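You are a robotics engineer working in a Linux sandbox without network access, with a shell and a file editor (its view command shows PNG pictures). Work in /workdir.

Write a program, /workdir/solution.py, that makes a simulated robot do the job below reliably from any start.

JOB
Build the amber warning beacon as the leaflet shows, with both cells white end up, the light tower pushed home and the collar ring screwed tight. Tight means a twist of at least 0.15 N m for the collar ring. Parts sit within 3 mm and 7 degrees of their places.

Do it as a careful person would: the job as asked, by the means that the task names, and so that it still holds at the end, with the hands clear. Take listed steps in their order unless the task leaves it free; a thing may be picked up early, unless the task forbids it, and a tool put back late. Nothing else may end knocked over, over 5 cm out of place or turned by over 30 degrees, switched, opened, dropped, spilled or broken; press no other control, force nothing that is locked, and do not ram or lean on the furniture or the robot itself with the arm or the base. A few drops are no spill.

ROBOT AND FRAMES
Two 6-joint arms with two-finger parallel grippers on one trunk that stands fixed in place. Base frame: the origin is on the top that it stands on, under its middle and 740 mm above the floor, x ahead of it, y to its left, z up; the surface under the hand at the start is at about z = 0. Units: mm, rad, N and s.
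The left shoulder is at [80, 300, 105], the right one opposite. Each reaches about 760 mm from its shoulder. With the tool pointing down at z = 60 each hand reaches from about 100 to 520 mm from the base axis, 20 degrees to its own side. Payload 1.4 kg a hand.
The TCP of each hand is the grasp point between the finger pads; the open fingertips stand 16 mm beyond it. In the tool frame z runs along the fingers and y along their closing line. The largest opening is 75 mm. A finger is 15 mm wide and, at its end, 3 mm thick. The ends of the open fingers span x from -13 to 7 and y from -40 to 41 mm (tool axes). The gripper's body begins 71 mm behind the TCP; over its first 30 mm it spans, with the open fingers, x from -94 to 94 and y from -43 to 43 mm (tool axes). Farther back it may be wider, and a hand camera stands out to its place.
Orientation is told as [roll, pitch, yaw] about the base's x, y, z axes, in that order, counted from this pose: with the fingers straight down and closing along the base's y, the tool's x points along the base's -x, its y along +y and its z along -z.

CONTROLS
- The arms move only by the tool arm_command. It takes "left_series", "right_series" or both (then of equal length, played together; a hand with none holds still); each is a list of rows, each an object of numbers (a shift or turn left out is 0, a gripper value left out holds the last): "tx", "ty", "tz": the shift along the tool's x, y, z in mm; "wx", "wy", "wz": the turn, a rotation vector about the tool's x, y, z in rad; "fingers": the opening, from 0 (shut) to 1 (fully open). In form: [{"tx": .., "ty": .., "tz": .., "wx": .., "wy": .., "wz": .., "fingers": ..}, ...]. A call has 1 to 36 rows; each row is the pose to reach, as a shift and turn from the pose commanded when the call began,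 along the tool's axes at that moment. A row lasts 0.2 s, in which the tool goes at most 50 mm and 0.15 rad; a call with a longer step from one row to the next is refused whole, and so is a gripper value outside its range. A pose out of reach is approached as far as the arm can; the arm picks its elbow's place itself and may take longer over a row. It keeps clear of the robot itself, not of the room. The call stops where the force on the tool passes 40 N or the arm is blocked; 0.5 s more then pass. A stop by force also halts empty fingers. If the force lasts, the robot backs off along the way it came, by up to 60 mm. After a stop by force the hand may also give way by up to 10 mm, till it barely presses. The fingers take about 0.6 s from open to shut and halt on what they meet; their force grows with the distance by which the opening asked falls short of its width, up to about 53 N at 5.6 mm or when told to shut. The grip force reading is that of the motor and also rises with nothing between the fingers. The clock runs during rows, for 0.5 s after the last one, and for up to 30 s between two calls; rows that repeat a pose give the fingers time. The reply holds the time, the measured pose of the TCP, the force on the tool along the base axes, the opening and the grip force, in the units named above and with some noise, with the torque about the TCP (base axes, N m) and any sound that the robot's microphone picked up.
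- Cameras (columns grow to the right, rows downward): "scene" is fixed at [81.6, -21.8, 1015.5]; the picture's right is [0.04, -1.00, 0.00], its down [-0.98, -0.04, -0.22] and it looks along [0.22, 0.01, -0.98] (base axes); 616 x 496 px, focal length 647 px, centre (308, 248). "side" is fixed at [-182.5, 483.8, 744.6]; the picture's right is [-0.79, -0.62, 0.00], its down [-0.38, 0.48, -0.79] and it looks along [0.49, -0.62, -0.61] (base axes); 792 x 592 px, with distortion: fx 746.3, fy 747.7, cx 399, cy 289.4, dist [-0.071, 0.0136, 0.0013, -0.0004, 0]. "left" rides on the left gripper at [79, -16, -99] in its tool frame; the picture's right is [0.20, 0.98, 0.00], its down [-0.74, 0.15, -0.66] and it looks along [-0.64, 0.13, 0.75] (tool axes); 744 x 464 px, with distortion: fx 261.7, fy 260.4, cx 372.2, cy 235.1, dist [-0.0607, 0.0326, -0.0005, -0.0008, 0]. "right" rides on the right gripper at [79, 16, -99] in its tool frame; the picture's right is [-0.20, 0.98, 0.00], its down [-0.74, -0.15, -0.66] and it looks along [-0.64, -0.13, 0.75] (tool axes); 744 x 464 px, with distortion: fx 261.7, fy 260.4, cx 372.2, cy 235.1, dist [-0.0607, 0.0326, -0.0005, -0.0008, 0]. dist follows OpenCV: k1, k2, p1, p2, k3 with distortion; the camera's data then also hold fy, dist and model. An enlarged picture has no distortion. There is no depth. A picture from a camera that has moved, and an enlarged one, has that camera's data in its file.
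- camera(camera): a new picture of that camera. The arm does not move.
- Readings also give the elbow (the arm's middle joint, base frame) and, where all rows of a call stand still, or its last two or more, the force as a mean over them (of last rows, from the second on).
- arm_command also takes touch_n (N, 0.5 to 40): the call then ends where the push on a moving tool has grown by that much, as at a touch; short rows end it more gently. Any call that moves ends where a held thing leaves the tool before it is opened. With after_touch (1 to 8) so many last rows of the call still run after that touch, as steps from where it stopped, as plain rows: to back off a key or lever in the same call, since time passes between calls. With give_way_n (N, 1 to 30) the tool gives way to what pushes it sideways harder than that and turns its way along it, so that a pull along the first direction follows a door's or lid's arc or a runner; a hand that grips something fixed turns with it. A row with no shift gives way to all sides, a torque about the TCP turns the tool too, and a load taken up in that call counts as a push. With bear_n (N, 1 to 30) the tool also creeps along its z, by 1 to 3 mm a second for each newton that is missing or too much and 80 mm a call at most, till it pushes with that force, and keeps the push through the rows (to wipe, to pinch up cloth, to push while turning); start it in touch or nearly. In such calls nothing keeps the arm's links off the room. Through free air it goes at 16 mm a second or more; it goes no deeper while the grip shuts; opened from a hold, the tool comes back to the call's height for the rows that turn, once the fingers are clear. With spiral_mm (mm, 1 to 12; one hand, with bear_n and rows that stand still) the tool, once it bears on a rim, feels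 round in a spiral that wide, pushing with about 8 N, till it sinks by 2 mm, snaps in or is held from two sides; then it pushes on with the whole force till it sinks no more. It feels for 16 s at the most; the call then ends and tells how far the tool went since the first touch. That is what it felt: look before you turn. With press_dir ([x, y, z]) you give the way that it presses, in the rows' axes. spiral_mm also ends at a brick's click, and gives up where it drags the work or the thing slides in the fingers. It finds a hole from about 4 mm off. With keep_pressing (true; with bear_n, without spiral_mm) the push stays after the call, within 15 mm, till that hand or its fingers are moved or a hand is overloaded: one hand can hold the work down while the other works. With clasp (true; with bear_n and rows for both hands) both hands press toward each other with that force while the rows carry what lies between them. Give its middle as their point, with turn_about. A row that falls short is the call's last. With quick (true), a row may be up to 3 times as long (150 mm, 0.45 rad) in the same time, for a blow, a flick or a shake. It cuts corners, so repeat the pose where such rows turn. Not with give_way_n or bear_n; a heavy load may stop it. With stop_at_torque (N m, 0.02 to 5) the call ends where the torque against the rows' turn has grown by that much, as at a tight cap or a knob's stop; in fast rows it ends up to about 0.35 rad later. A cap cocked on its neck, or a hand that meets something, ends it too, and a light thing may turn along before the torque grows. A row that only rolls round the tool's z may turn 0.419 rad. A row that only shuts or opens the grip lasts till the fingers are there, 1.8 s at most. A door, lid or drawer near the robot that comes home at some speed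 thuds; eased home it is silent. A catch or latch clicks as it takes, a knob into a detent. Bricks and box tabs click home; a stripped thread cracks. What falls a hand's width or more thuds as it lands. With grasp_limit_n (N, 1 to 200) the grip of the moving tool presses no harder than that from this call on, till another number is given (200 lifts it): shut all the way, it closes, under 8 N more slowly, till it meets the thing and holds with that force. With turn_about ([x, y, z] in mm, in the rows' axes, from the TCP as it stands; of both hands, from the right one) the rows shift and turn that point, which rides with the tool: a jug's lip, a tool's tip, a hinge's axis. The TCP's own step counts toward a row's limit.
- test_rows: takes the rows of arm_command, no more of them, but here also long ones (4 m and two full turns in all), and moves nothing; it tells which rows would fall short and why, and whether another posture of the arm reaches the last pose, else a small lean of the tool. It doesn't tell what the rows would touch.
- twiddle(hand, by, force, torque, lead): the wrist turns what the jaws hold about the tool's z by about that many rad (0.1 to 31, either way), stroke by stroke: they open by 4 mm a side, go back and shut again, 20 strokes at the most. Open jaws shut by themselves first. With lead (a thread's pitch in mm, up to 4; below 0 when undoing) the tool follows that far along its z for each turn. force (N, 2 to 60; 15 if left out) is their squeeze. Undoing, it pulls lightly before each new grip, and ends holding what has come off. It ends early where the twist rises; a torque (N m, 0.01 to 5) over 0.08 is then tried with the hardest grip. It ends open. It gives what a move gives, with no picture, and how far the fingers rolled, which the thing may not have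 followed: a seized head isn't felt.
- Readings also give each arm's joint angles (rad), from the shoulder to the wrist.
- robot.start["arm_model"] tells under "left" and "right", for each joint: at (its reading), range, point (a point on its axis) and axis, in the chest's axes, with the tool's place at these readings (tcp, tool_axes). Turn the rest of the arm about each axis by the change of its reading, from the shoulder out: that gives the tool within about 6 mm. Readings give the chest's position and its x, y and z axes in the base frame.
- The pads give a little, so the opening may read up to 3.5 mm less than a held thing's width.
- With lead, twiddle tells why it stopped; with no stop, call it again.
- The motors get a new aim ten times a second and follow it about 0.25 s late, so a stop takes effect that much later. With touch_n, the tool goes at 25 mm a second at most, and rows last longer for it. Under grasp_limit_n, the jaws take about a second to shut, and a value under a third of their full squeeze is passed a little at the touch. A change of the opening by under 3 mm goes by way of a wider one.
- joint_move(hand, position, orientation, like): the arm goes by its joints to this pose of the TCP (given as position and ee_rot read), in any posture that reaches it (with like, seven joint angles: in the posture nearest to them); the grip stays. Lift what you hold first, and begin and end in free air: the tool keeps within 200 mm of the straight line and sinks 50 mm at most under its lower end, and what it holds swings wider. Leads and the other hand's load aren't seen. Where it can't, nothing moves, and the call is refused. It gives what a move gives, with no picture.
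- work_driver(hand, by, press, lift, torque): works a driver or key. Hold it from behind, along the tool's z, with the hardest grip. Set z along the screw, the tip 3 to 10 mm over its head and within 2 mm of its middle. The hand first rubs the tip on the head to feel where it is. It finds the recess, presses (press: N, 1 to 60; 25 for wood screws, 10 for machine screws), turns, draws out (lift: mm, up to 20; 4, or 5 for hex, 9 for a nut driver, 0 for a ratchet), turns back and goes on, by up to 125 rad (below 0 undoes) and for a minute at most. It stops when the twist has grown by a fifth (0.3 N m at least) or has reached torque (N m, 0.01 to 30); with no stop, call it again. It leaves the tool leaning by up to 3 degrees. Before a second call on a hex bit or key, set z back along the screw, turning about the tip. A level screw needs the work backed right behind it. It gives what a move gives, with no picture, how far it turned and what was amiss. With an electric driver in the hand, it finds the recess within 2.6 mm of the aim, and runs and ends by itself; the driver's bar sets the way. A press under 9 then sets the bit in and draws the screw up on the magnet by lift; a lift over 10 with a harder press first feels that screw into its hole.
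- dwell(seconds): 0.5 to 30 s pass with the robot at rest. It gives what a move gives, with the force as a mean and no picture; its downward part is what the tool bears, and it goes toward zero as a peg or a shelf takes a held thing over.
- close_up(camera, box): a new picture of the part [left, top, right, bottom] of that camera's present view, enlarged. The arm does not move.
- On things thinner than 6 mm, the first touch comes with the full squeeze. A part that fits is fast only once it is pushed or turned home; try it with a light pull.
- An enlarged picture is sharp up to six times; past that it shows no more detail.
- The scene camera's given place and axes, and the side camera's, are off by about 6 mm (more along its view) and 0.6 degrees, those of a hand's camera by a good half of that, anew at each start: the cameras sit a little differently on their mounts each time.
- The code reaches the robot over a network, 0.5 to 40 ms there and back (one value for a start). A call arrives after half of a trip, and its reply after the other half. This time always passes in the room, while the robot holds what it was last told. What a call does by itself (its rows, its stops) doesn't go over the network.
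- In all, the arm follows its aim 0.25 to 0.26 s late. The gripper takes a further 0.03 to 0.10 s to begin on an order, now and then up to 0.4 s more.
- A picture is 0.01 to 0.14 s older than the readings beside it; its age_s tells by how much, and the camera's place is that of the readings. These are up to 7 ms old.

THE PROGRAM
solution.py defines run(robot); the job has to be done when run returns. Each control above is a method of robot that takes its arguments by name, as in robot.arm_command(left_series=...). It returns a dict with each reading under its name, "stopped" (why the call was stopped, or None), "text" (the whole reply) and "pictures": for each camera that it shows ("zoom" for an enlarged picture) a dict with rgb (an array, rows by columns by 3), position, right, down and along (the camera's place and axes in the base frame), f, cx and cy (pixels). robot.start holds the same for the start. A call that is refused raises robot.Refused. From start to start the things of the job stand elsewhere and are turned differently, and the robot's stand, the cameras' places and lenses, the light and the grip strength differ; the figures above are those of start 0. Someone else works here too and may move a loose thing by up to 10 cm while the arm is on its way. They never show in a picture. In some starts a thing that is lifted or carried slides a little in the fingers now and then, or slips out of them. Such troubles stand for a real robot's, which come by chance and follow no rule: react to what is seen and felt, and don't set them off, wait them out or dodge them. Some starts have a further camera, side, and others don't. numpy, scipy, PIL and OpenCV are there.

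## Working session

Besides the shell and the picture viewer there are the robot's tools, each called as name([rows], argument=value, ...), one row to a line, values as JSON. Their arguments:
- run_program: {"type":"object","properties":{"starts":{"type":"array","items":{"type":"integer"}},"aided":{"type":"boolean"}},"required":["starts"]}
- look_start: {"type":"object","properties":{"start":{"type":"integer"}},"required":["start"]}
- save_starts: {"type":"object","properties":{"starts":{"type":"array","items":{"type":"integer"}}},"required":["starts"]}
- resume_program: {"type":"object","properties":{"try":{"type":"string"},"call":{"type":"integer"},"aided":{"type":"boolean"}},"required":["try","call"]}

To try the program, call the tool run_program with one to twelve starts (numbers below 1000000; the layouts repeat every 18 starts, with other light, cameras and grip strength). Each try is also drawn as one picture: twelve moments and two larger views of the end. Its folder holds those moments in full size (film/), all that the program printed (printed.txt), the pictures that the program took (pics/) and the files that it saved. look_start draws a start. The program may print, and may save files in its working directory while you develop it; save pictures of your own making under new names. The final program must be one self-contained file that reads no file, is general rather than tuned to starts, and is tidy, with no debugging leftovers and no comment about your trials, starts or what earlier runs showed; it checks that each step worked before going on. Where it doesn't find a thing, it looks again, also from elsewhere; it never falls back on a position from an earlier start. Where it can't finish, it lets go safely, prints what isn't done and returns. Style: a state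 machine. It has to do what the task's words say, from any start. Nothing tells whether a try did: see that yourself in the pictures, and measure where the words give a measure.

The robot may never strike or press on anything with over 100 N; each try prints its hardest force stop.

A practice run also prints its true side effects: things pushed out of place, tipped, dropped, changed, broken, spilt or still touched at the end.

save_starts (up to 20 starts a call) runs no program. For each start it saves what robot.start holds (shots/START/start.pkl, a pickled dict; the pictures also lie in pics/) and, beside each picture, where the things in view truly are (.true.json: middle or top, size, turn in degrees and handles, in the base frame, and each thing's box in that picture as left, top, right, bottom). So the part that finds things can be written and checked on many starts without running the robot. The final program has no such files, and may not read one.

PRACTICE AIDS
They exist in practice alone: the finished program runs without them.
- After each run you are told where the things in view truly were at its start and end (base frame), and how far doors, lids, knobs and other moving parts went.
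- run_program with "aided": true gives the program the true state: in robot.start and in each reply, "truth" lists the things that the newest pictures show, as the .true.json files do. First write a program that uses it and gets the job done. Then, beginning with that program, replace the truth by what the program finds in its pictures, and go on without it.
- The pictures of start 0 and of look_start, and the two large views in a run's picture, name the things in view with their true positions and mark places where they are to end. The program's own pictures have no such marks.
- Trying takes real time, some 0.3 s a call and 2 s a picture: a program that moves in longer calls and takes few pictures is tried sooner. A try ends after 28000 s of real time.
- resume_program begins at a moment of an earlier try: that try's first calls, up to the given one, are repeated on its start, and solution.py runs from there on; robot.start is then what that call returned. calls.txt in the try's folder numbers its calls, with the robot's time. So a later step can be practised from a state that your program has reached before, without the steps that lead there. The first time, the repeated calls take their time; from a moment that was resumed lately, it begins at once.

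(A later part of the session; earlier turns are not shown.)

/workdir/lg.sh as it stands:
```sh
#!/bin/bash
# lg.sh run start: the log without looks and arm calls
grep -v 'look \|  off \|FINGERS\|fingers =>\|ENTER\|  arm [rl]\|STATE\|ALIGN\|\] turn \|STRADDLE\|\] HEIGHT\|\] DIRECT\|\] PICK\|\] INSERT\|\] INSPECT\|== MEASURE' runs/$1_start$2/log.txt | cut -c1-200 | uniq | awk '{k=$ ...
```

```bash
cd /workdir && ls runs | tail -15 && ./lg.sh 062 200 | head -80
```

```text
059_start187
060_start187
061_start182
062_start194
062_start195
062_start196
062_start197
062_start198
062_start199
062_start200
062_start201
062_start202
062_start203
062_start204
062_start205
[9 0s] scan scene cpu 85 found [('base', 312, -332, 0.61), ('cell', 478, -150, 0.58), ('board', 358, -86, 0.59), ('seal', 301, -228, 0.88), ('collar', 196, -316, 0.69)] lost ['cell', 'tower', 'lens', 
[16 35s] scan scene cpu 17 found [('tower', 396, -460, 0.39)] lost ['cell', 'lens', 'holder']
[24 56s] scan scene cpu 12 found [] lost ['cell', 'lens', 'holder']
[32 71s] scan scene cpu 2 found [('cell', 151, -492, 0.56), ('lens', 271, -421, 0.56)] lost ['holder']
[38 81s] CALIBRATE right base
[47 95s] !! SETBACK measure the right hand's camera does not make out the fingers | calibrate:1985 < g:2648 < inspect:1971 < g:2648
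[47 95s] == RECOVER cell
[50 98s] CALIBRATE right lens
[59 108s] !! SETBACK measure the right hand's camera does not make out the fingers | calibrate:1985 < g:2648 < inspect:1971 < g:2648
[59 108s] == RECOVER cell
[62 111s] CALIBRATE right tower
[72 126s] !! SETBACK measure the tower is not where it was expected | must_see:1953 < calibrate:1983 < g:2648 < inspect:1971
[72 126s] == RECOVER cell
[75 129s] CALIBRATE right tower
[79 137s] !! SETBACK measure the tower is not where it was expected | must_see:1953 < calibrate:1983 < g:2648 < inspect:1971
[79 137s] == RECOVER cell
[82 142s] CALIBRATE right tower
[91 159s] !! SETBACK measure the right hand's camera does not make out the fingers | calibrate:1985 < g:2648 < inspect:1971 < g:2648
[91 159s] == RECOVER cell
[94 163s] CALIBRATE right cell
[103 175s] !! SETBACK measure the right hand's camera does not make out the fingers | calibrate:1985 < g:2648 < inspect:1971 < g:2648
[103 175s] == RECOVER cell
[103 175s] == FINISH cell
[104 180s] END cpu 157
```

```bash
cd /workdir && cat src/30_arm.py
```

```text
# ---------------------------------------------------------------- the arms

TOOL_DOWN = np.diag([-1.0, 1.0, -1.0])
UPPER_ARM, FOREARM, WRIST, HAND = 264.0, np.array([-60.0, 0, 245.0]), 74.0, np.array([44.0, 0, 166.2])
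FULL_OPENING, FINGERTIP, MAX_ROWS, NO_LIMIT, MAX_LAG = 75.0, 16.0, 36, 200, 0.03
STIFFNESS = np.array([80.0, 80.0, 80.0, 10.0, 10.0, 10.0])
# Along a finger: z, the x of its slanting back edge, and its thickness. Its straight front edge is at x = 7.
FINGER_Z = np.array([-76, -62, -52, -45, -33, -10, 16.0])
FINGER_BACK = np.array([-96, -94, -64, -56, -45, -27.5, -4.7])
FINGER_THICKNESS = np.array([27, 27, 24.5, 21.6, 16.7, 7.3, 2.9])
PEDESTAL = Tube(48, 0, 140)
# How far an arm may be off: six joint zeros, a shift and turn of its foot, a shift and turn of its tool.
ARM_ERRORS = np.r_[[3 * DEG] * 6, [15.0] * 3, [1.2 * DEG] * 3, [1.5] * 3, [0.4 * DEG] * 3]


class Fingers:
    """Both fingers at one opening, as a solid in the tool frame, grown by `margin`."""

    def __init__(self, opening, margin):
        self.opening, self.margin = opening, margin

    def distance(self, points):
        x, y, z = points[..., 0], np.abs(points[..., 1]) - self.opening / 2, points[..., 2]
        return np.max([x - 7, np.interp(z, FINGER_Z, FINGER_BACK) - x, -y, y - np.interp(z, FINGER_Z, FINGER_THICKNESS),
                       z - FINGERTIP], 0) - self.margin


def finger_shape(opening):
    edges = []
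    for k in (-1, 1):
        def at(x, y, z):
            return x, k * (opening / 2 + y), z
        edges += [Line(at(7, 3.22, 14), at(7.2, 7.32, -9.5), "dark", (0, -k, 0)),
                  Line(at(7.2, 8.15, -12.5), at(7.5, 21.6, -45), "dark", (0, -k, 0)),
                  Line(at(5.5, 0, 15.7), at(-3.2, 0, 15.7), "dark", -UP), Line(at(7, 1, 16), at(7, 1.8, 16), "dark", -UP),
                  Line(at(-6.2, 0, 14.3), at(-31, 0.86, -14), "dark", (1, 0, -0.5))]
    return Shape(edges, [Fingers(opening, -1.5)], np.pi)


@functools.lru_cache(None)
def hand_spheres(opening, side):
    """The gripper and its camera as rows of x, y, z and radius in the tool frame."""
    rows = []
    for z, k in itertools.product((16, 13, 10, 6, 2, -3, -10, -18, -26, -35, -45, -54, -62), (-1, 1)):
        back, thickness = np.interp(z, FINGER_Z, FINGER_BACK), np.interp(z, FINGER_Z, FINGER_THICKNESS)
        for x in np.linspace(back, 7, 2 + int((7 - back) / (3.0 if z > 0 else 9.0))):
            rows += [(x, k * (opening / 2 + y), z, 0) for y in (0, thickness)]
    wide = max(opening / 2 + 13, 30)
    rows += [(x, y, -85, 15) for x in np.linspace(-83, 0, 5) for y in np.linspace(-wide, wide, 5)]
    rows += [(-50, 0, -120, 44), (-44, 0, -160, 38), (87, 17 if side == "right" else -17, -108, 21)]
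    rows += [(x, 0, -122, 16) for x in (5, 30, 55)]
    return np.array(rows, float)


def cross_matrix(v):
    return np.array([[0, -v[2], v[1]], [v[2], 0, -v[0]], [-v[1], v[0], 0]])


class Arm:
    """One arm. Joint angles are as read; poses are true ones, as far as `errors` is calibrated."""

    def __init__(self, link, side):
        self.link, self.side = link, side
        start = link.reply
        model = start["arm_model"][side]
        self.foot = np.array(start["chest position"]) + [*model["point"][0][:2], 0]
        self.limits = np.array(model["range"])[[0, 1, 3, 4, 5, 6]]
        self.limits[4] -= np.pi / 2
        if side == "left":
            self.limits[0] = -self.limits[0, ::-1]
        self.errors = np.zeros(18)
        self.command, self.lag = self.reading, np.zeros(6)
        self.home = self.idle = self.joints
        self.picture = start["pictures"][side]
        self.mount = self.given_mount = inverse(self.reading) @ camera_pose(self.picture)
        self.held, self.calibrated, self.mount_fixes = None, False, []
        self.trail, self.fell_short = [self.joints], False

    @property
    def reading(self):
        roll, pitch, yaw = self.link.reply[self.side + "_ee_rot"]
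        turn = rot([0, 0, yaw]) @ rot([0, pitch, 0]) @ rot([roll, 0, 0])
        return frame(self.link.reply[self.side + "_position"], turn @ TOOL_DOWN)

    @property
    def joints(self):
        return self.solve(self.reading, strict=False)

    @property
    def opening(self):
        return self.link.reply[self.side + "_width"]

    @property
    def grip_force(self):
        return self.link.reply[self.side + "_gripper_force"]

    @property
    def pose(self):
        return self.pose_at(self.joints)

    @property
    def camera(self):
        return self.pose @ self.mount

    @property
    def fingers(self):
        """The shape and pose of the fingers, which hide things from the hand's camera."""
        return Shape([], [Fingers(self.opening, 1.2)]), self.pose

    @property
    def handicap(self):
        """What it adds to the cost of a plan to use this arm."""
        return 0.0 if self.calibrated else 3.0

    def outline(self, q):
        """The arm at these joint angles, in a few spheres."""
        hand = hand_spheres(FULL_OPENING, self.side)[::4]
        return np.vstack([np.c_[apply(self.pose_at(q), hand[:, :3]), hand[:, 3] + 5], self.link_spheres(q)])

    def lookout(self, swing, radius):
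        """The joint angles at which the hand points down from well above the table."""
        return self.solve(upright(self.foot * [1, 1, 0], swing * DEG) @ frame([radius, 0, 150], TOOL_DOWN))

    def bearing(self, place):
        return float(np.arctan2(*(place - self.foot)[1::-1]))

    def before(self, place, radius):
        """The point that lies so far from the arm's foot, toward a place."""
        return self.foot + unit((place - self.foot) * [1, 1, 0]) * radius

    def chain(self, q):
        """The ideal arm: its tool pose, and each joint's axis and a point on it."""
        x, y = np.eye(3)[:2]
        base = rot(UP * q[0])
        upper, fore, wrist = (base @ rot(y * angle) for angle in np.cumsum(q[1:4]))
        tool = wrist @ rot(x * q[4]) @ rot(UP * q[5])
        points = np.cumsum([self.foot, 20 * base[:, 0], UPPER_ARM * upper[:, 2], fore @ FOREARM, WRIST * wrist[:, 2],
                            0 * UP], 0)
        axes = np.array([UP, base[:, 1], base[:, 1], base[:, 1], wrist[:, 0], tool[:, 2]])
        return frame(points[5] + tool @ HAND, tool), axes, points

    def solve(self, pose, strict=True):
        """The ideal arm's joints for a tool pose; None where it is out of reach, if strict."""
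        wrist = pose[:3, 3] - pose[:3, :3] @ HAND - self.foot
        swing = np.arctan2(wrist[1], wrist[0])
        local = rot(-UP * swing) @ pose[:3, :3]
        pitch = np.arctan2(local[0, 2], local[2, 2])
        out, high = np.hypot(*wrist[:2]) - 20 - WRIST * np.sin(pitch), wrist[2] - WRIST * np.cos(pitch)
        fore = norm(FOREARM)
        cosine = (out ** 2 + high ** 2 - UPPER_ARM ** 2 - fore ** 2) / (2 * UPPER_ARM * fore)
        if strict and abs(cosine) > 0.93:
            return None
        bend = np.arccos(np.clip(cosine, -1, 1))
        shoulder = np.arctan2(out, high) - np.arctan2(fore * np.sin(bend), UPPER_ARM + fore * np.cos(bend))
        elbow = bend - np.arctan2(FOREARM[0], FOREARM[2])
        return np.array([swing, shoulder, elbow, wrapped(pitch - shoulder - elbow),
                         np.arcsin(np.clip(-local[1, 2], -1, 1)), np.arctan2(local[1, 0], local[1, 1])])

    def corrections(self):
        foot = nudged(frame(self.foot), self.errors[6:12]) @ frame(-self.foot)
        return foot, nudged(np.eye(4), self.errors[12:])

    def pose_at(self, q):
        foot, tool = self.corrections()
        return foot @ self.chain(q + self.errors[:6])[0] @ tool

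    def joints_for(self, pose, margin=0.0):
        """The readings at which the tool truly has this pose, or None where that is beyond the arm."""
        foot, tool = self.corrections()
        true = self.solve(inverse(foot) @ pose @ inverse(tool))
        if true is None:
            return None
        q = true - self.errors[:6]
        return q if min(self.slack(q), self.slack(true)) >= margin else None

    def slack(self, q):
        return min((q - self.limits[:, 0]).min(), (self.limits[:, 1] - q).min())

    def error_jacobian(self, q, point):
        """How a point that rides with the tool is shifted and turned by each of the arm's errors."""
        pose, axes, points = self.chain(q + self.errors[:6])
        blocks = [np.vstack([np.cross(axes, point - points).T, axes.T])]
        for turn, origin in ((np.eye(3), self.foot), (pose[:3, :3], pose[:3, 3])):
            blocks.append(np.block([[turn, -cross_matrix(point - origin) @ turn], [np.zeros((3, 3)), turn]]))
        return np.hstack(blocks)

    def link_spheres(self, q):
        """The upper arm, the elbow, the forearm and the wrist."""
        _, axes, points = self.chain(q + self.errors[:6])
        points = apply(self.corrections()[0], points)
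        centres = [*np.linspace(points[1], points[2], 6)[1:], *np.linspace(points[2], points[3], 6)[1:],
                   (points[3] + points[4]) / 2 - 40 * axes[4], points[4] - 20 * axes[4], points[4] - 58 * axes[4]]
        return np.c_[centres, [42] * 4 + [64] + [42] * 4 + [52] + [42] * 3]

    def own_gap(self, q, opening):
        """The gap between the hand and the arm's own foot and upper arm, if these joint angles were the true ones."""
        pose, _, points = self.chain(q)
        spheres = hand_spheres(round(opening), self.side)
        centres, upper = apply(pose, spheres[:, :3]), np.linspace(points[1], points[2], 6)[1:5]
        to_upper = np.linalg.norm(centres[:, None] - upper, axis=-1).min(1) - 34
        return float((np.minimum(to_upper, PEDESTAL.distance(centres - self.foot * [1, 1, 0])) - spheres[:, 3]).min())

    def effort(self, a, b, stride, swing):
        """How many rows it takes from one posture to another, at `stride` mm and `swing` rad a row."""
        poses = [self.chain(q)[0] for q in np.linspace(a, b, 5)]
        twists = np.array([twist_to(*pair) for pair in zip(poses, poses[1:])])
        return int(4 * max(np.linalg.norm(twists[:, :3], axis=1).max() / stride,
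                           np.linalg.norm(twists[:, 3:], axis=1).max() / swing)) + 1

    @property
    def aim(self):
        """The posture that the arm was last told to take."""
        return self.solve(self.command, strict=False) + self.lag

    def play(self, path, fingers=None, adapt=True, **options):
        """Runs through these joint angles, a row each if it can, and tells why it was stopped, if it was. With
        `adapt`, most of what the arm falls short by is made up for in the next call."""
        path = [q for a, b in zip([self.aim, *path], path) for q in np.linspace(a, b, self.effort(a, b, 46, 0.14) + 1)[1:]]
        for begin in range(0, len(path), MAX_ROWS):
            goals, rows = [self.chain(q - self.lag)[0] for q in path[begin:begin + MAX_ROWS]], []
            for goal in goals:
                step = inverse(self.command) @ goal
                rows.append(dict(zip(("tx", "ty", "tz", "wx", "wy", "wz"), map(float, (*step[:3, 3], *rotvec(step))))))
                if fingers is not None:
                    rows[-1]["fingers"] = float(np.clip(fingers / FULL_OPENING, 0, 1))
            reply = self.link.call("arm_command", **{self.side + "_series": rows}, **options)
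            self.fell_short = "out of reach" in reply["text"]
            self.command = self.reading if reply["stopped"] or self.fell_short else goals[-1]
            if reply["stopped"] or "leant on" in reply["text"]:
                return reply["stopped"] or "it leant on something"
            if self.fell_short and np.abs(self.joints - path[:begin + MAX_ROWS][-1]).max() > 0.04:
                return "it fell short"
        if adapt and not self.fell_short:
            self.lag = np.clip(self.lag + 0.6 * np.clip(self.joints - path[-1], -0.02, 0.02), -MAX_LAG, MAX_LAG)
        return None

    def sweep(self, waypoints, fingers=None):
        """Moves by the joints through these postures, at an easy pace."""
        path = [self.joints]
        for q in waypoints:
            path += list(np.linspace(path[-1], q, self.effort(path[-1], q, 30, 0.12) + 1)[1:])
        stopped = self.play(path[1:-1] + [path[-2] * 0.3 + path[-1] * 0.7, path[-1]], fingers)
        self.trail += path[1:np.abs(np.array(path) - self.joints).max(1).argmin() + 1]
        if stopped:
            raise Setback(f"the {self.side} arm did not get there: {stopped}")

    def back_out(self):
        """Goes back along the last stretch of its travels, away from where the robot would not let it pass."""
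        way = []
        while self.trail and (len(way) < 2 or np.abs(way[-1] - self.joints).max() < 0.2):
            way.append(self.trail.pop())
        self.trail += way[-1:]
        self.play(way)

    def straining(self, q, force, point):
        """The aim at which the soft joints, held at `q`, push down on `point` with `force`."""
        _, axes, points = self.chain(q + self.errors[:6])
        levers = apply(inverse(self.corrections()[0]), point) - points
        return q - np.cross(axes, levers) @ UP * force / 1000 / STIFFNESS

    def push(self, pose, force, point, rows=3):
        """Aims for a pose and, on top of that, pushes down on `point` with `force`."""
        q = self.joints_for(pose)
        if q is None or self.play([self.straining(q, force, point)] * rows, adapt=False):
            raise Setback(f"the {self.side} hand could not push")

    def line(self, goal, step):
        """The postures along a straight way to a pose, `step` mm apart."""
        start = self.pose
        twist = twist_to(start, goal)
        count = int(max(norm(twist[:3]) / step, norm(twist[3:]) / 0.1)) + 1
        path = [self.joints_for(nudged(start, twist * (k + 1) / count)) for k in range(count)]
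        if any(q is None for q in path):
            raise Setback(f"a pose is out of the {self.side} arm's reach")
        return path

    def glide(self, goal, step=12.0, tolerance=None, adapt=True):
        """Goes straight to a pose and, if a tolerance is given, corrects until it is that near. A thing that is only
        pinched, not held, may be reported as lost when it gives in the fingers; the move goes on then."""
        for _ in range(6):
            stopped = self.play(self.line(goal, step), adapt=adapt)
            if stopped and (self.held or "left the tool" not in stopped):
                raise Setback(f"the {self.side} hand did not get there: {stopped}")
            if not stopped and (tolerance is None or norm(twist_to(self.pose, goal)[:3]) < tolerance):
                return

    def stay(self, rows=1, fingers=None, **options):
        return self.play([self.aim] * rows, fingers, adapt=False, **options)

    def open_to(self, opening):
        """Sets the fingers to an opening and waits for them."""
        for _ in range(3):
            if abs(self.opening - opening) > 1.2:
                self.stay(1, opening, grasp_limit_n=NO_LIMIT)

    def rise(self, height, step=12.0):
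        """Draws the hand straight up, by as much of `height` as the arm can."""
        for share in (1.0, 0.75, 0.5, 0.25):
            goal = shifted(self.pose, UP * height * share)
            if self.joints_for(goal, DEG) is not None:
                return self.glide(goal, step)

    def snap(self, points, pad):
        """An enlarged picture of these points, with `pad` mm to spare around them."""
        wide = View(self.picture, self.camera)
        pixels, spare = wide.project(points), pad * wide.scale(points.mean(0))
        low, high = pixels.min(0) - spare, pixels.max(0) + spare
        size = wide.size * np.clip(((high - low) / wide.size).max(), 1 / 5.9, 1)
        corner = np.clip((low + high - size) / 2, 0, wide.size - size)
        return View(self.link.close_up(self.side, [*corner, *(corner + size)]), self.camera)

    def find_fingers(self):
        """Corrects the camera's place on the hand by where it sees the open fingers."""
        shape, pose = finger_shape(self.opening), self.pose
        view = self.snap(apply(pose, shape.cloud[shape.cloud[:, 2] > -16]), 8)
        spread = np.r_[[5.0] * 3, [0.006] * 3]
        result = fit(view, shape, search(view, shape, pose, 9, 1.0)[0][1], spread, 3.0)
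        result = fit(view, shape, result.pose, spread, 1.0)
        if result.quality > 0.55:
            self.mount_fixes.append(twist_to(self.given_mount, inverse(result.pose) @ self.camera))
            self.mount = nudged(self.given_mount, np.median(self.mount_fixes, 0))


class Link:
    """The way to the robot; keeps the newest readings."""

    def __init__(self, robot):
        self.robot, self.reply, self.sounds = robot, robot.start, []

    def call(self, control, **arguments):
        try:
            reply = getattr(self.robot, control)(**arguments)
        except self.robot.Refused as refusal:
            raise Setback(f"the robot refused a call: {refusal}") from refusal
        self.reply = {**self.reply, **reply}
        self.sounds += [line for line in reply["text"].splitlines() if line.startswith("heard")]
        return reply

    @property
    def snapped(self):
        return any("snap" in sound or "click" in sound for sound in self.sounds)

    def close_up(self, camera, box):
        return self.call("close_up", camera=camera, box=[int(edge) for edge in box])["pictures"]["zoom"]

    def camera(self, camera):
        return self.call("camera", camera=camera)["pictures"][camera]
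```

```bash
cd /workdir && ls runs/062_start200 runs/062_start200/my | head -120; ls runs/062_start200/pics | wc -l; cat runs/062_start200/log.txt | cut -c1-220 | sed -n 1,140p
```

```text
runs/062_start200:
calls.txt
film
film.png
log.txt
my
pics
printed.txt
rec.pkl
solution.py

runs/062_start200/my:
038_base.jpg
041_base.jpg
044_base.jpg
047_base.jpg
050_lens.jpg
053_lens.jpg
056_lens.jpg
059_lens.jpg
062_tower.jpg
065_tower.jpg
068_tower.jpg
071_tower.jpg
072_tower.jpg
075_tower.jpg
078_tower.jpg
079_tower.jpg
082_tower.jpg
085_tower.jpg
088_tower.jpg
091_tower.jpg
094_cell.jpg
097_cell.jpg
100_cell.jpg
103_cell.jpg
160
[0 0s] FIND_FINGERS
[1 0s] find_fingers => (0, []) cpu 0.1
[1 0s] FIND_FINGERS
[2 0s] find_fingers => (1, '[ 0.63  5.13 -0.63] [-0.1 -0.1  0.2]') cpu 0.1
[9 0s] scan scene cpu 85 found [('base', 312, -332, 0.61), ('cell', 478, -150, 0.58), ('board', 358, -86, 0.59), ('seal', 301, -228, 0.88), ('collar', 196, -316, 0.69)] lost ['cell', 'tower', 'lens', 'holder']
[11 35s]    arm r 12  F [1.1, 0.2, 0.0] T [0.0, -0.05, 0.03] w 74.9 0.1  
[16 35s] scan scene cpu 17 found [('tower', 396, -460, 0.39)] lost ['cell', 'lens', 'holder']
[18 56s]    arm r 10  F [1.0, 0.6, 0.7] T [-0.03, -0.03, -0.02] w 74.9 0.0  
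[24 56s] scan scene cpu 12 found [] lost ['cell', 'lens', 'holder']
[26 71s]    arm r 7  F [-1.0, 0.3, -0.8] T [0.0, -0.01, 0.03] w 74.9 0.0  
[32 71s] scan scene cpu 2 found [('cell', 151, -492, 0.56), ('lens', 271, -421, 0.56)] lost ['holder']
[34 76s]    arm r 7  F [0.6, -0.6, 0.0] T [-0.02, -0.02, -0.01] w 74.9 0.1  
[35 79s]    arm l 10  F [-0.5, -0.4, -1.3] T [-0.02, -0.04, -0.03] w 74.9 0.0  
[35 79s] == MEASURE cell
[35 79s] INSPECT base
[36 81s]    arm r 5  F [-0.1, 0.5, 0.3] T [0.06, -0.02, 0.01] w 74.9 0.1  
[36 81s] FIND_FINGERS
[37 81s] find_fingers => (0, []) cpu 0.1
[38 81s] look base q 0.81 n 303 moved [-14.39   0.28   9.98] [-1.2  1.  -1.4] sd [16.8 16.3  6.9] -> [ 297.4 -332.1   10. ] yaw 106.2 tilt 1.6
[38 81s] CALIBRATE right base
[39 87s]    arm r 9  F [0.6, 0.3, 0.1] T [-0.01, -0.01, 0.01] w 74.9 0.1  
[39 87s] FIND_FINGERS
[40 87s] find_fingers => (0, []) cpu 0.1
[41 87s] look base q 0.74 n 279 moved [2.12 5.37 0.01] [-0.3  0.1  0.3] sd [3.2 3.1 2.2] -> [ 304.5 -324.7    0. ] yaw 106.5 tilt 0.3
[42 92s]    arm r 17  F [0.1, -0.8, 0.0] T [0.01, -0.03, 0.0] w 74.9 0.1  
[42 92s] FIND_FINGERS
[43 92s] find_fingers => (0, []) cpu 0.1
[44 92s] look base q 0.74 n 278 moved [ 1.46 -2.17  2.2 ] [ 0.2 -0.1  0.5] sd [2.4 2.4 2. ] -> [ 306.9 -333.2    2.2] yaw 106.3 tilt 0.2
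[45 95s]    arm r 9  F [-0.1, 0.2, 1.1] T [0.01, 0.02, 0.03] w 74.9 0.1  
[45 95s] FIND_FINGERS
[46 95s] find_fingers => (0, []) cpu 0.1
[47 95s] look base q 0.76 n 284 moved [-0.79  0.02  0.21] [ 0.1 -0.1 -0.3] sd [1.5 1.5 1.6] -> [ 305.1 -331.     0.2] yaw 105.5 tilt 0.1
[47 95s] !! SETBACK measure the right hand's camera does not make out the fingers | calibrate:1985 < g:2648 < inspect:1971 < g:2648
[47 95s] == RECOVER cell
[47 95s] == MEASURE cell
[47 95s] INSPECT lens
[48 98s]    arm r 5  F [0.4, -0.3, -0.2] T [0.02, 0.02, -0.02] w 74.9 0.1  
[48 98s] FIND_FINGERS
[49 98s] find_fingers => (0, []) cpu 0.1
[50 98s] look lens q 0.72 n 84 moved [-8.3  -0.85  0.21] [-0.3  0.   0. ] sd [14.  13.7  2. ] -> [ 262.4 -421.7    0.2] yaw -0.0 tilt 0.3
[50 98s] CALIBRATE right lens
[51 101s]    arm r 9  F [0.7, -0.4, 0.0] T [-0.01, -0.03, 0.0] w 74.9 0.0  
[51 101s] FIND_FINGERS
[52 101s] find_fingers => (0, []) cpu 0.1
[53 101s] look lens q 0.68 n 80 moved [ 0.77 -0.71  1.13] [-0.6  0.2 -0. ] sd [1.8 1.9 2.1] -> [ 265.4 -422.5    1.1] yaw 0.9 tilt 0.6
[54 105s]    arm r 16  F [0.0, -0.1, -0.2] T [0.02, 0.02, -0.01] w 74.9 0.0  
[54 105s] FIND_FINGERS
[55 105s] find_fingers => (0, []) cpu 0.1
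[56 105s] look lens q 0.72 n 87 moved [ 0.3  -1.09  1.15] [-0.2 -0.1  0. ] sd [1.7 1.7 1.6] -> [ 265.  -422.5    1.2] yaw -4.1 tilt 0.2
[57 108s]    arm r 9  F [0.5, 0.1, -0.1] T [0.03, 0.0, 0.04] w 74.9 0.1  
[57 108s] FIND_FINGERS
[58 108s] find_fingers => (0, []) cpu 0.1
[59 108s] look lens q 0.71 n 84 moved [-1.07  0.24  0.22] [-0.2  0.   0. ] sd [1.5 1.5 1.6] -> [ 263.8 -421.     0.2] yaw -2.0 tilt 0.2
[59 108s] !! SETBACK measure the right hand's camera does not make out the fingers | calibrate:1985 < g:2648 < inspect:1971 < g:2648
[59 108s] == RECOVER cell
[59 108s] == MEASURE cell
[59 108s] INSPECT tower
[60 111s]    arm r 8  F [-0.9, -0.1, 0.5] T [0.02, 0.04, 0.01] w 74.9 0.1  
[60 111s] FIND_FINGERS
[61 111s] find_fingers => (0, []) cpu 0.1
[62 111s] look tower q 0.84 n 73 moved [-8.82  4.5  -1.17] [ 0.  -0.1 -0.5] sd [14.  13.5  2. ] -> [ 393.  -460.8    5.5] yaw -134.2 tilt 90.0
[62 111s] look tower q 0.82 n 73 moved [-8.82  4.5  -1.17] [ 0.  -0.1 -0.5] sd [14.  13.5  2. ] -> [ 393.  -460.8    5.5] yaw -44.2 tilt 90.0
[62 111s] CALIBRATE right tower
[63 118s]    arm r 14  F [0.2, -0.4, 0.2] T [0.02, 0.02, 0.01] w 74.9 0.0  
[63 118s] FIND_FINGERS
[64 118s] find_fingers => (0, []) cpu 0.1
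[65 118s] look tower q 0.93 n 149 moved [ 3.4   2.76 -0.43] [ 0.1 -0.5 -0.1] sd [2.  1.9 1.7] -> [ 382.3 -442.7    6.2] yaw 46.6 tilt 89.8
[66 123s]    arm r 17  F [-1.7, 0.8, 0.4] T [-0.01, 0.01, -0.01] w 74.9 0.1  
[66 123s] FIND_FINGERS
[67 123s] find_fingers => (0, []) cpu 0.1
[68 123s] look tower q 0.96 n 153 moved [-2.78 -5.51  0.07] [0.2 0.5 0.1] sd [1.7 1.8 1.6] -> [ 377.4 -449.4    6.7] yaw 45.4 tilt 90.4
[69 126s]    arm r 9  F [-0.9, 0.3, -0.3] T [0.0, -0.01, 0.02] w 74.9 0.0  
[69 126s] FIND_FINGERS
[70 126s] find_fingers => (0, []) cpu 0.1
[71 126s] look tower q 0.00 n 0 moved [ 1.6 -1.6  0. ] [0. 0. 0.] sd [1.8 1.7 1.5] -> [ 379.  -451.     6.7] yaw 45.6 tilt 90.0
[72 126s] look tower q 0.00 n 0 moved [ -0.21 -17.07   0.08] [-0.  -0.  11.1] sd [5.3 5.3 1.8] -> [ 377.2 -466.5    6.7] yaw 56.7 tilt 90.0
[72 126s] !! SETBACK measure the tower is not where it was expected | must_see:1953 < calibrate:1983 < g:2648 < inspect:1971
[72 126s] == RECOVER cell
[72 126s] == MEASURE cell
[72 126s] INSPECT tower
[73 129s]    arm r 2  F [-0.3, -0.1, -0.2] T [0.0, -0.04, -0.03] w 74.9 0.1  
[73 129s] FIND_FINGERS
[74 129s] find_fingers => (0, []) cpu 0.1
[75 129s] look tower q 0.27 n 33 moved [  5.84 -34.99   0.47] [-0.1 -0.  -1.5] sd [12.2 12.2  1.5] -> [ 383.3 -484.4    7.1] yaw 44.0 tilt 89.9
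[75 129s] look tower q 0.27 n 33 moved [  5.01 -35.38   0.75] [-0.1 -0.   1. ] sd [12.2 12.2  1.5] -> [ 382.4 -484.8    7.4] yaw 136.6 tilt 89.9
[75 129s] look tower q 0.89 n 96 moved [ 9.4  -9.04  1.26] [ 0.4 -0.1  1. ] sd [6. 6. 7.] -> [ 409.  -510.3    8.5] yaw -134.8 tilt 89.7
[75 129s] CALIBRATE right tower
[76 137s]    arm r 14  F [0.4, 0.7, 0.6] T [0.04, 0.0, 0.01] w 74.9 0.0  
[76 137s] FIND_FINGERS
[77 137s] find_fingers => (0, []) cpu 0.1
[78 137s] look tower q 0.85 n 129 moved [ 4.6  -1.63 -1.35] [-0.4 -0.8 -0.4] sd [2.7 2.5 2.4] -> [ 413.6 -511.9    7.2] yaw -135.5 tilt 90.6
[79 137s] look tower q 0.86 n 130 moved [ 4.62 -1.58 -1.25] [-0.4 -0.7 -0.5] sd [5.7 5.6 2.6] -> [ 413.6 -511.9    7.3] yaw -135.4 tilt 90.6
[79 137s] !! SETBACK measure the tower is not where it was expected | must_see:1953 < calibrate:1983 < g:2648 < inspect:1971
[79 137s] == RECOVER cell
[79 137s] == MEASURE cell
[79 137s] INSPECT tower
[80 142s]    arm r 13  F [0.1, 0.4, -0.5] T [0.01, 0.04, -0.02] w 74.9 0.1  
[80 142s] FIND_FINGERS
[81 142s] find_fingers => (0, []) cpu 0.1
[82 142s] look tower q 0.98 n 97 moved [-15.99  15.73  -1.07] [ -0.2  -0.2 179.7] sd [12.3 12.2  1.7] -> [ 393.  -494.6    5.6] yaw 45.5 tilt 90.0
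[82 142s] look tower q 0.93 n 78 moved [ 0.78 -0.8  -1.03] [ 0.1 -0.1 -0. ] sd [12.3 12.2  1.7] -> [ 409.8 -511.1    5.6] yaw -44.8 tilt 90.0
[82 142s] CALIBRATE right tower
[83 149s]    arm r 14  F [-0.4, -0.3, -0.3] T [0.01, 0.0, -0.04] w 74.9 0.1  
[83 149s] FIND_FINGERS
[84 149s] find_fingers => (0, []) cpu 0.2
[85 149s] look tower q 0.97 n 155 moved [5.14 0.52 0.62] [-0.  -0.5 -0.1] sd [2.2 2.  1.7] -> [ 397.6 -493.8    7.2] yaw 45.6 tilt 89.6
[86 156s]    arm r 23  F [0.4, -0.7, 0.9] T [0.07, 0.02, 0.04] w 74.9 0.0  
[86 156s] FIND_FINGERS
[87 156s] find_fingers => (0, []) cpu 0.1
[88 156s] look tower q 0.86 n 137 moved [-2.71 -4.87 -0.29] [0.6 0.1 0.3] sd [1.8 1.9 1.7] -> [ 392.6 -500.6    6.3] yaw 45.7 tilt 90.5
[89 159s]    arm r 10  F [0.2, -0.2, -0.2] T [0.03, -0.02, 0.05] w 74.9 0.1  
[89 159s] FIND_FINGERS
[90 159s] find_fingers => (0, []) cpu 0.1
[91 159s] look tower q 0.93 n 92 moved [0.21 0.43 1.08] [-0.2 -0.4  0.1] sd [1.5 1.5 1.5] -> [ 394.5 -497.3    7.6] yaw 46.0 tilt 89.6
[91 159s] !! SETBACK measure the right hand's camera does not make out the fingers | calibrate:1985 < g:2648 < inspect:1971 < g:2648
[91 159s] == RECOVER cell
[91 159s] == MEASURE cell
[91 159s] INSPECT cell
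[92 163s]    arm r 13  F [0.2, 0.7, 0.1] T [0.02, 0.04, -0.06] w 74.9 0.0  
[92 163s] FIND_FINGERS
[93 163s] find_fingers => (0, []) cpu 0.1
[94 163s] look cell q 0.92 n 107 moved [-3.74  0.93 -0.57] [ 0.5  0.2 -0. ] sd [12.3 13.1  1.9] -> [ 146.9 -490.6   -0.6] yaw -0.0 tilt 0.6
[94 163s] look cell q 0.20 n 17 moved [-6.21  0.69  0.1 ] [ 0.   0.  11.2] sd [12.3 13.1  1.9] -> [ 144.5 -477.5    7.6] yaw 11.2 tilt 90.0
[94 163s] CALIBRATE right cell
[95 167s]    arm r 9  F [0.7, -0.4, 0.1] T [-0.01, 0.02, 0.05] w 74.9 0.1  
[95 167s] FIND_FINGERS
[96 167s] find_fingers => (0, []) cpu 0.1
[97 167s] look cell q 0.92 n 108 moved [0.7  1.24 0.76] [ 0.4 -0.1 -0. ] sd [1.7 1.7 1.9] -> [ 147.8 -489.6    0.8] yaw 2.4 tilt 0.4
[98 172s]    arm r 16  F [0.1, -0.1, -0.9] T [0.03, 0.0, -0.05] w 74.9 0.1  
[98 172s] FIND_FINGERS
[99 172s] find_fingers => (0, []) cpu 0.1
[100 172s] look cell q 0.94 n 110 moved [-0.56  0.21  0.78] [0.1 0.5 0. ] sd [1.6 1.6 1.6] -> [ 146.6 -490.5    0.8] yaw 3.0 tilt 0.5
[101 175s]    arm r 9  F [-0.7, -0.1, -0.3] T [-0.03, -0.05, 0.0] w 74.9 0.1  
[101 175s] FIND_FINGERS
[102 175s] find_fingers => (0, []) cpu 0.2
[103 175s] look cell q 0.93 n 110 moved [-0.11  0.5   0.49] [ 0.3  0.  -0. ] sd [1.5 1.5 1.6] -> [ 147.1 -490.1    0.5] yaw 0.0 tilt 0.4
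[103 175s] !! SETBACK measure the right hand's camera does not make out the fingers | calibrate:1985 < g:2648 < inspect:1971 < g:2648
[103 175s] == RECOVER cell
[103 175s] == FINISH cell
[104 180s]    arm r 20  F [0.5, 0.5, 1.1] T [-0.02, -0.01, 0.0] w 74.9 0.1  
```

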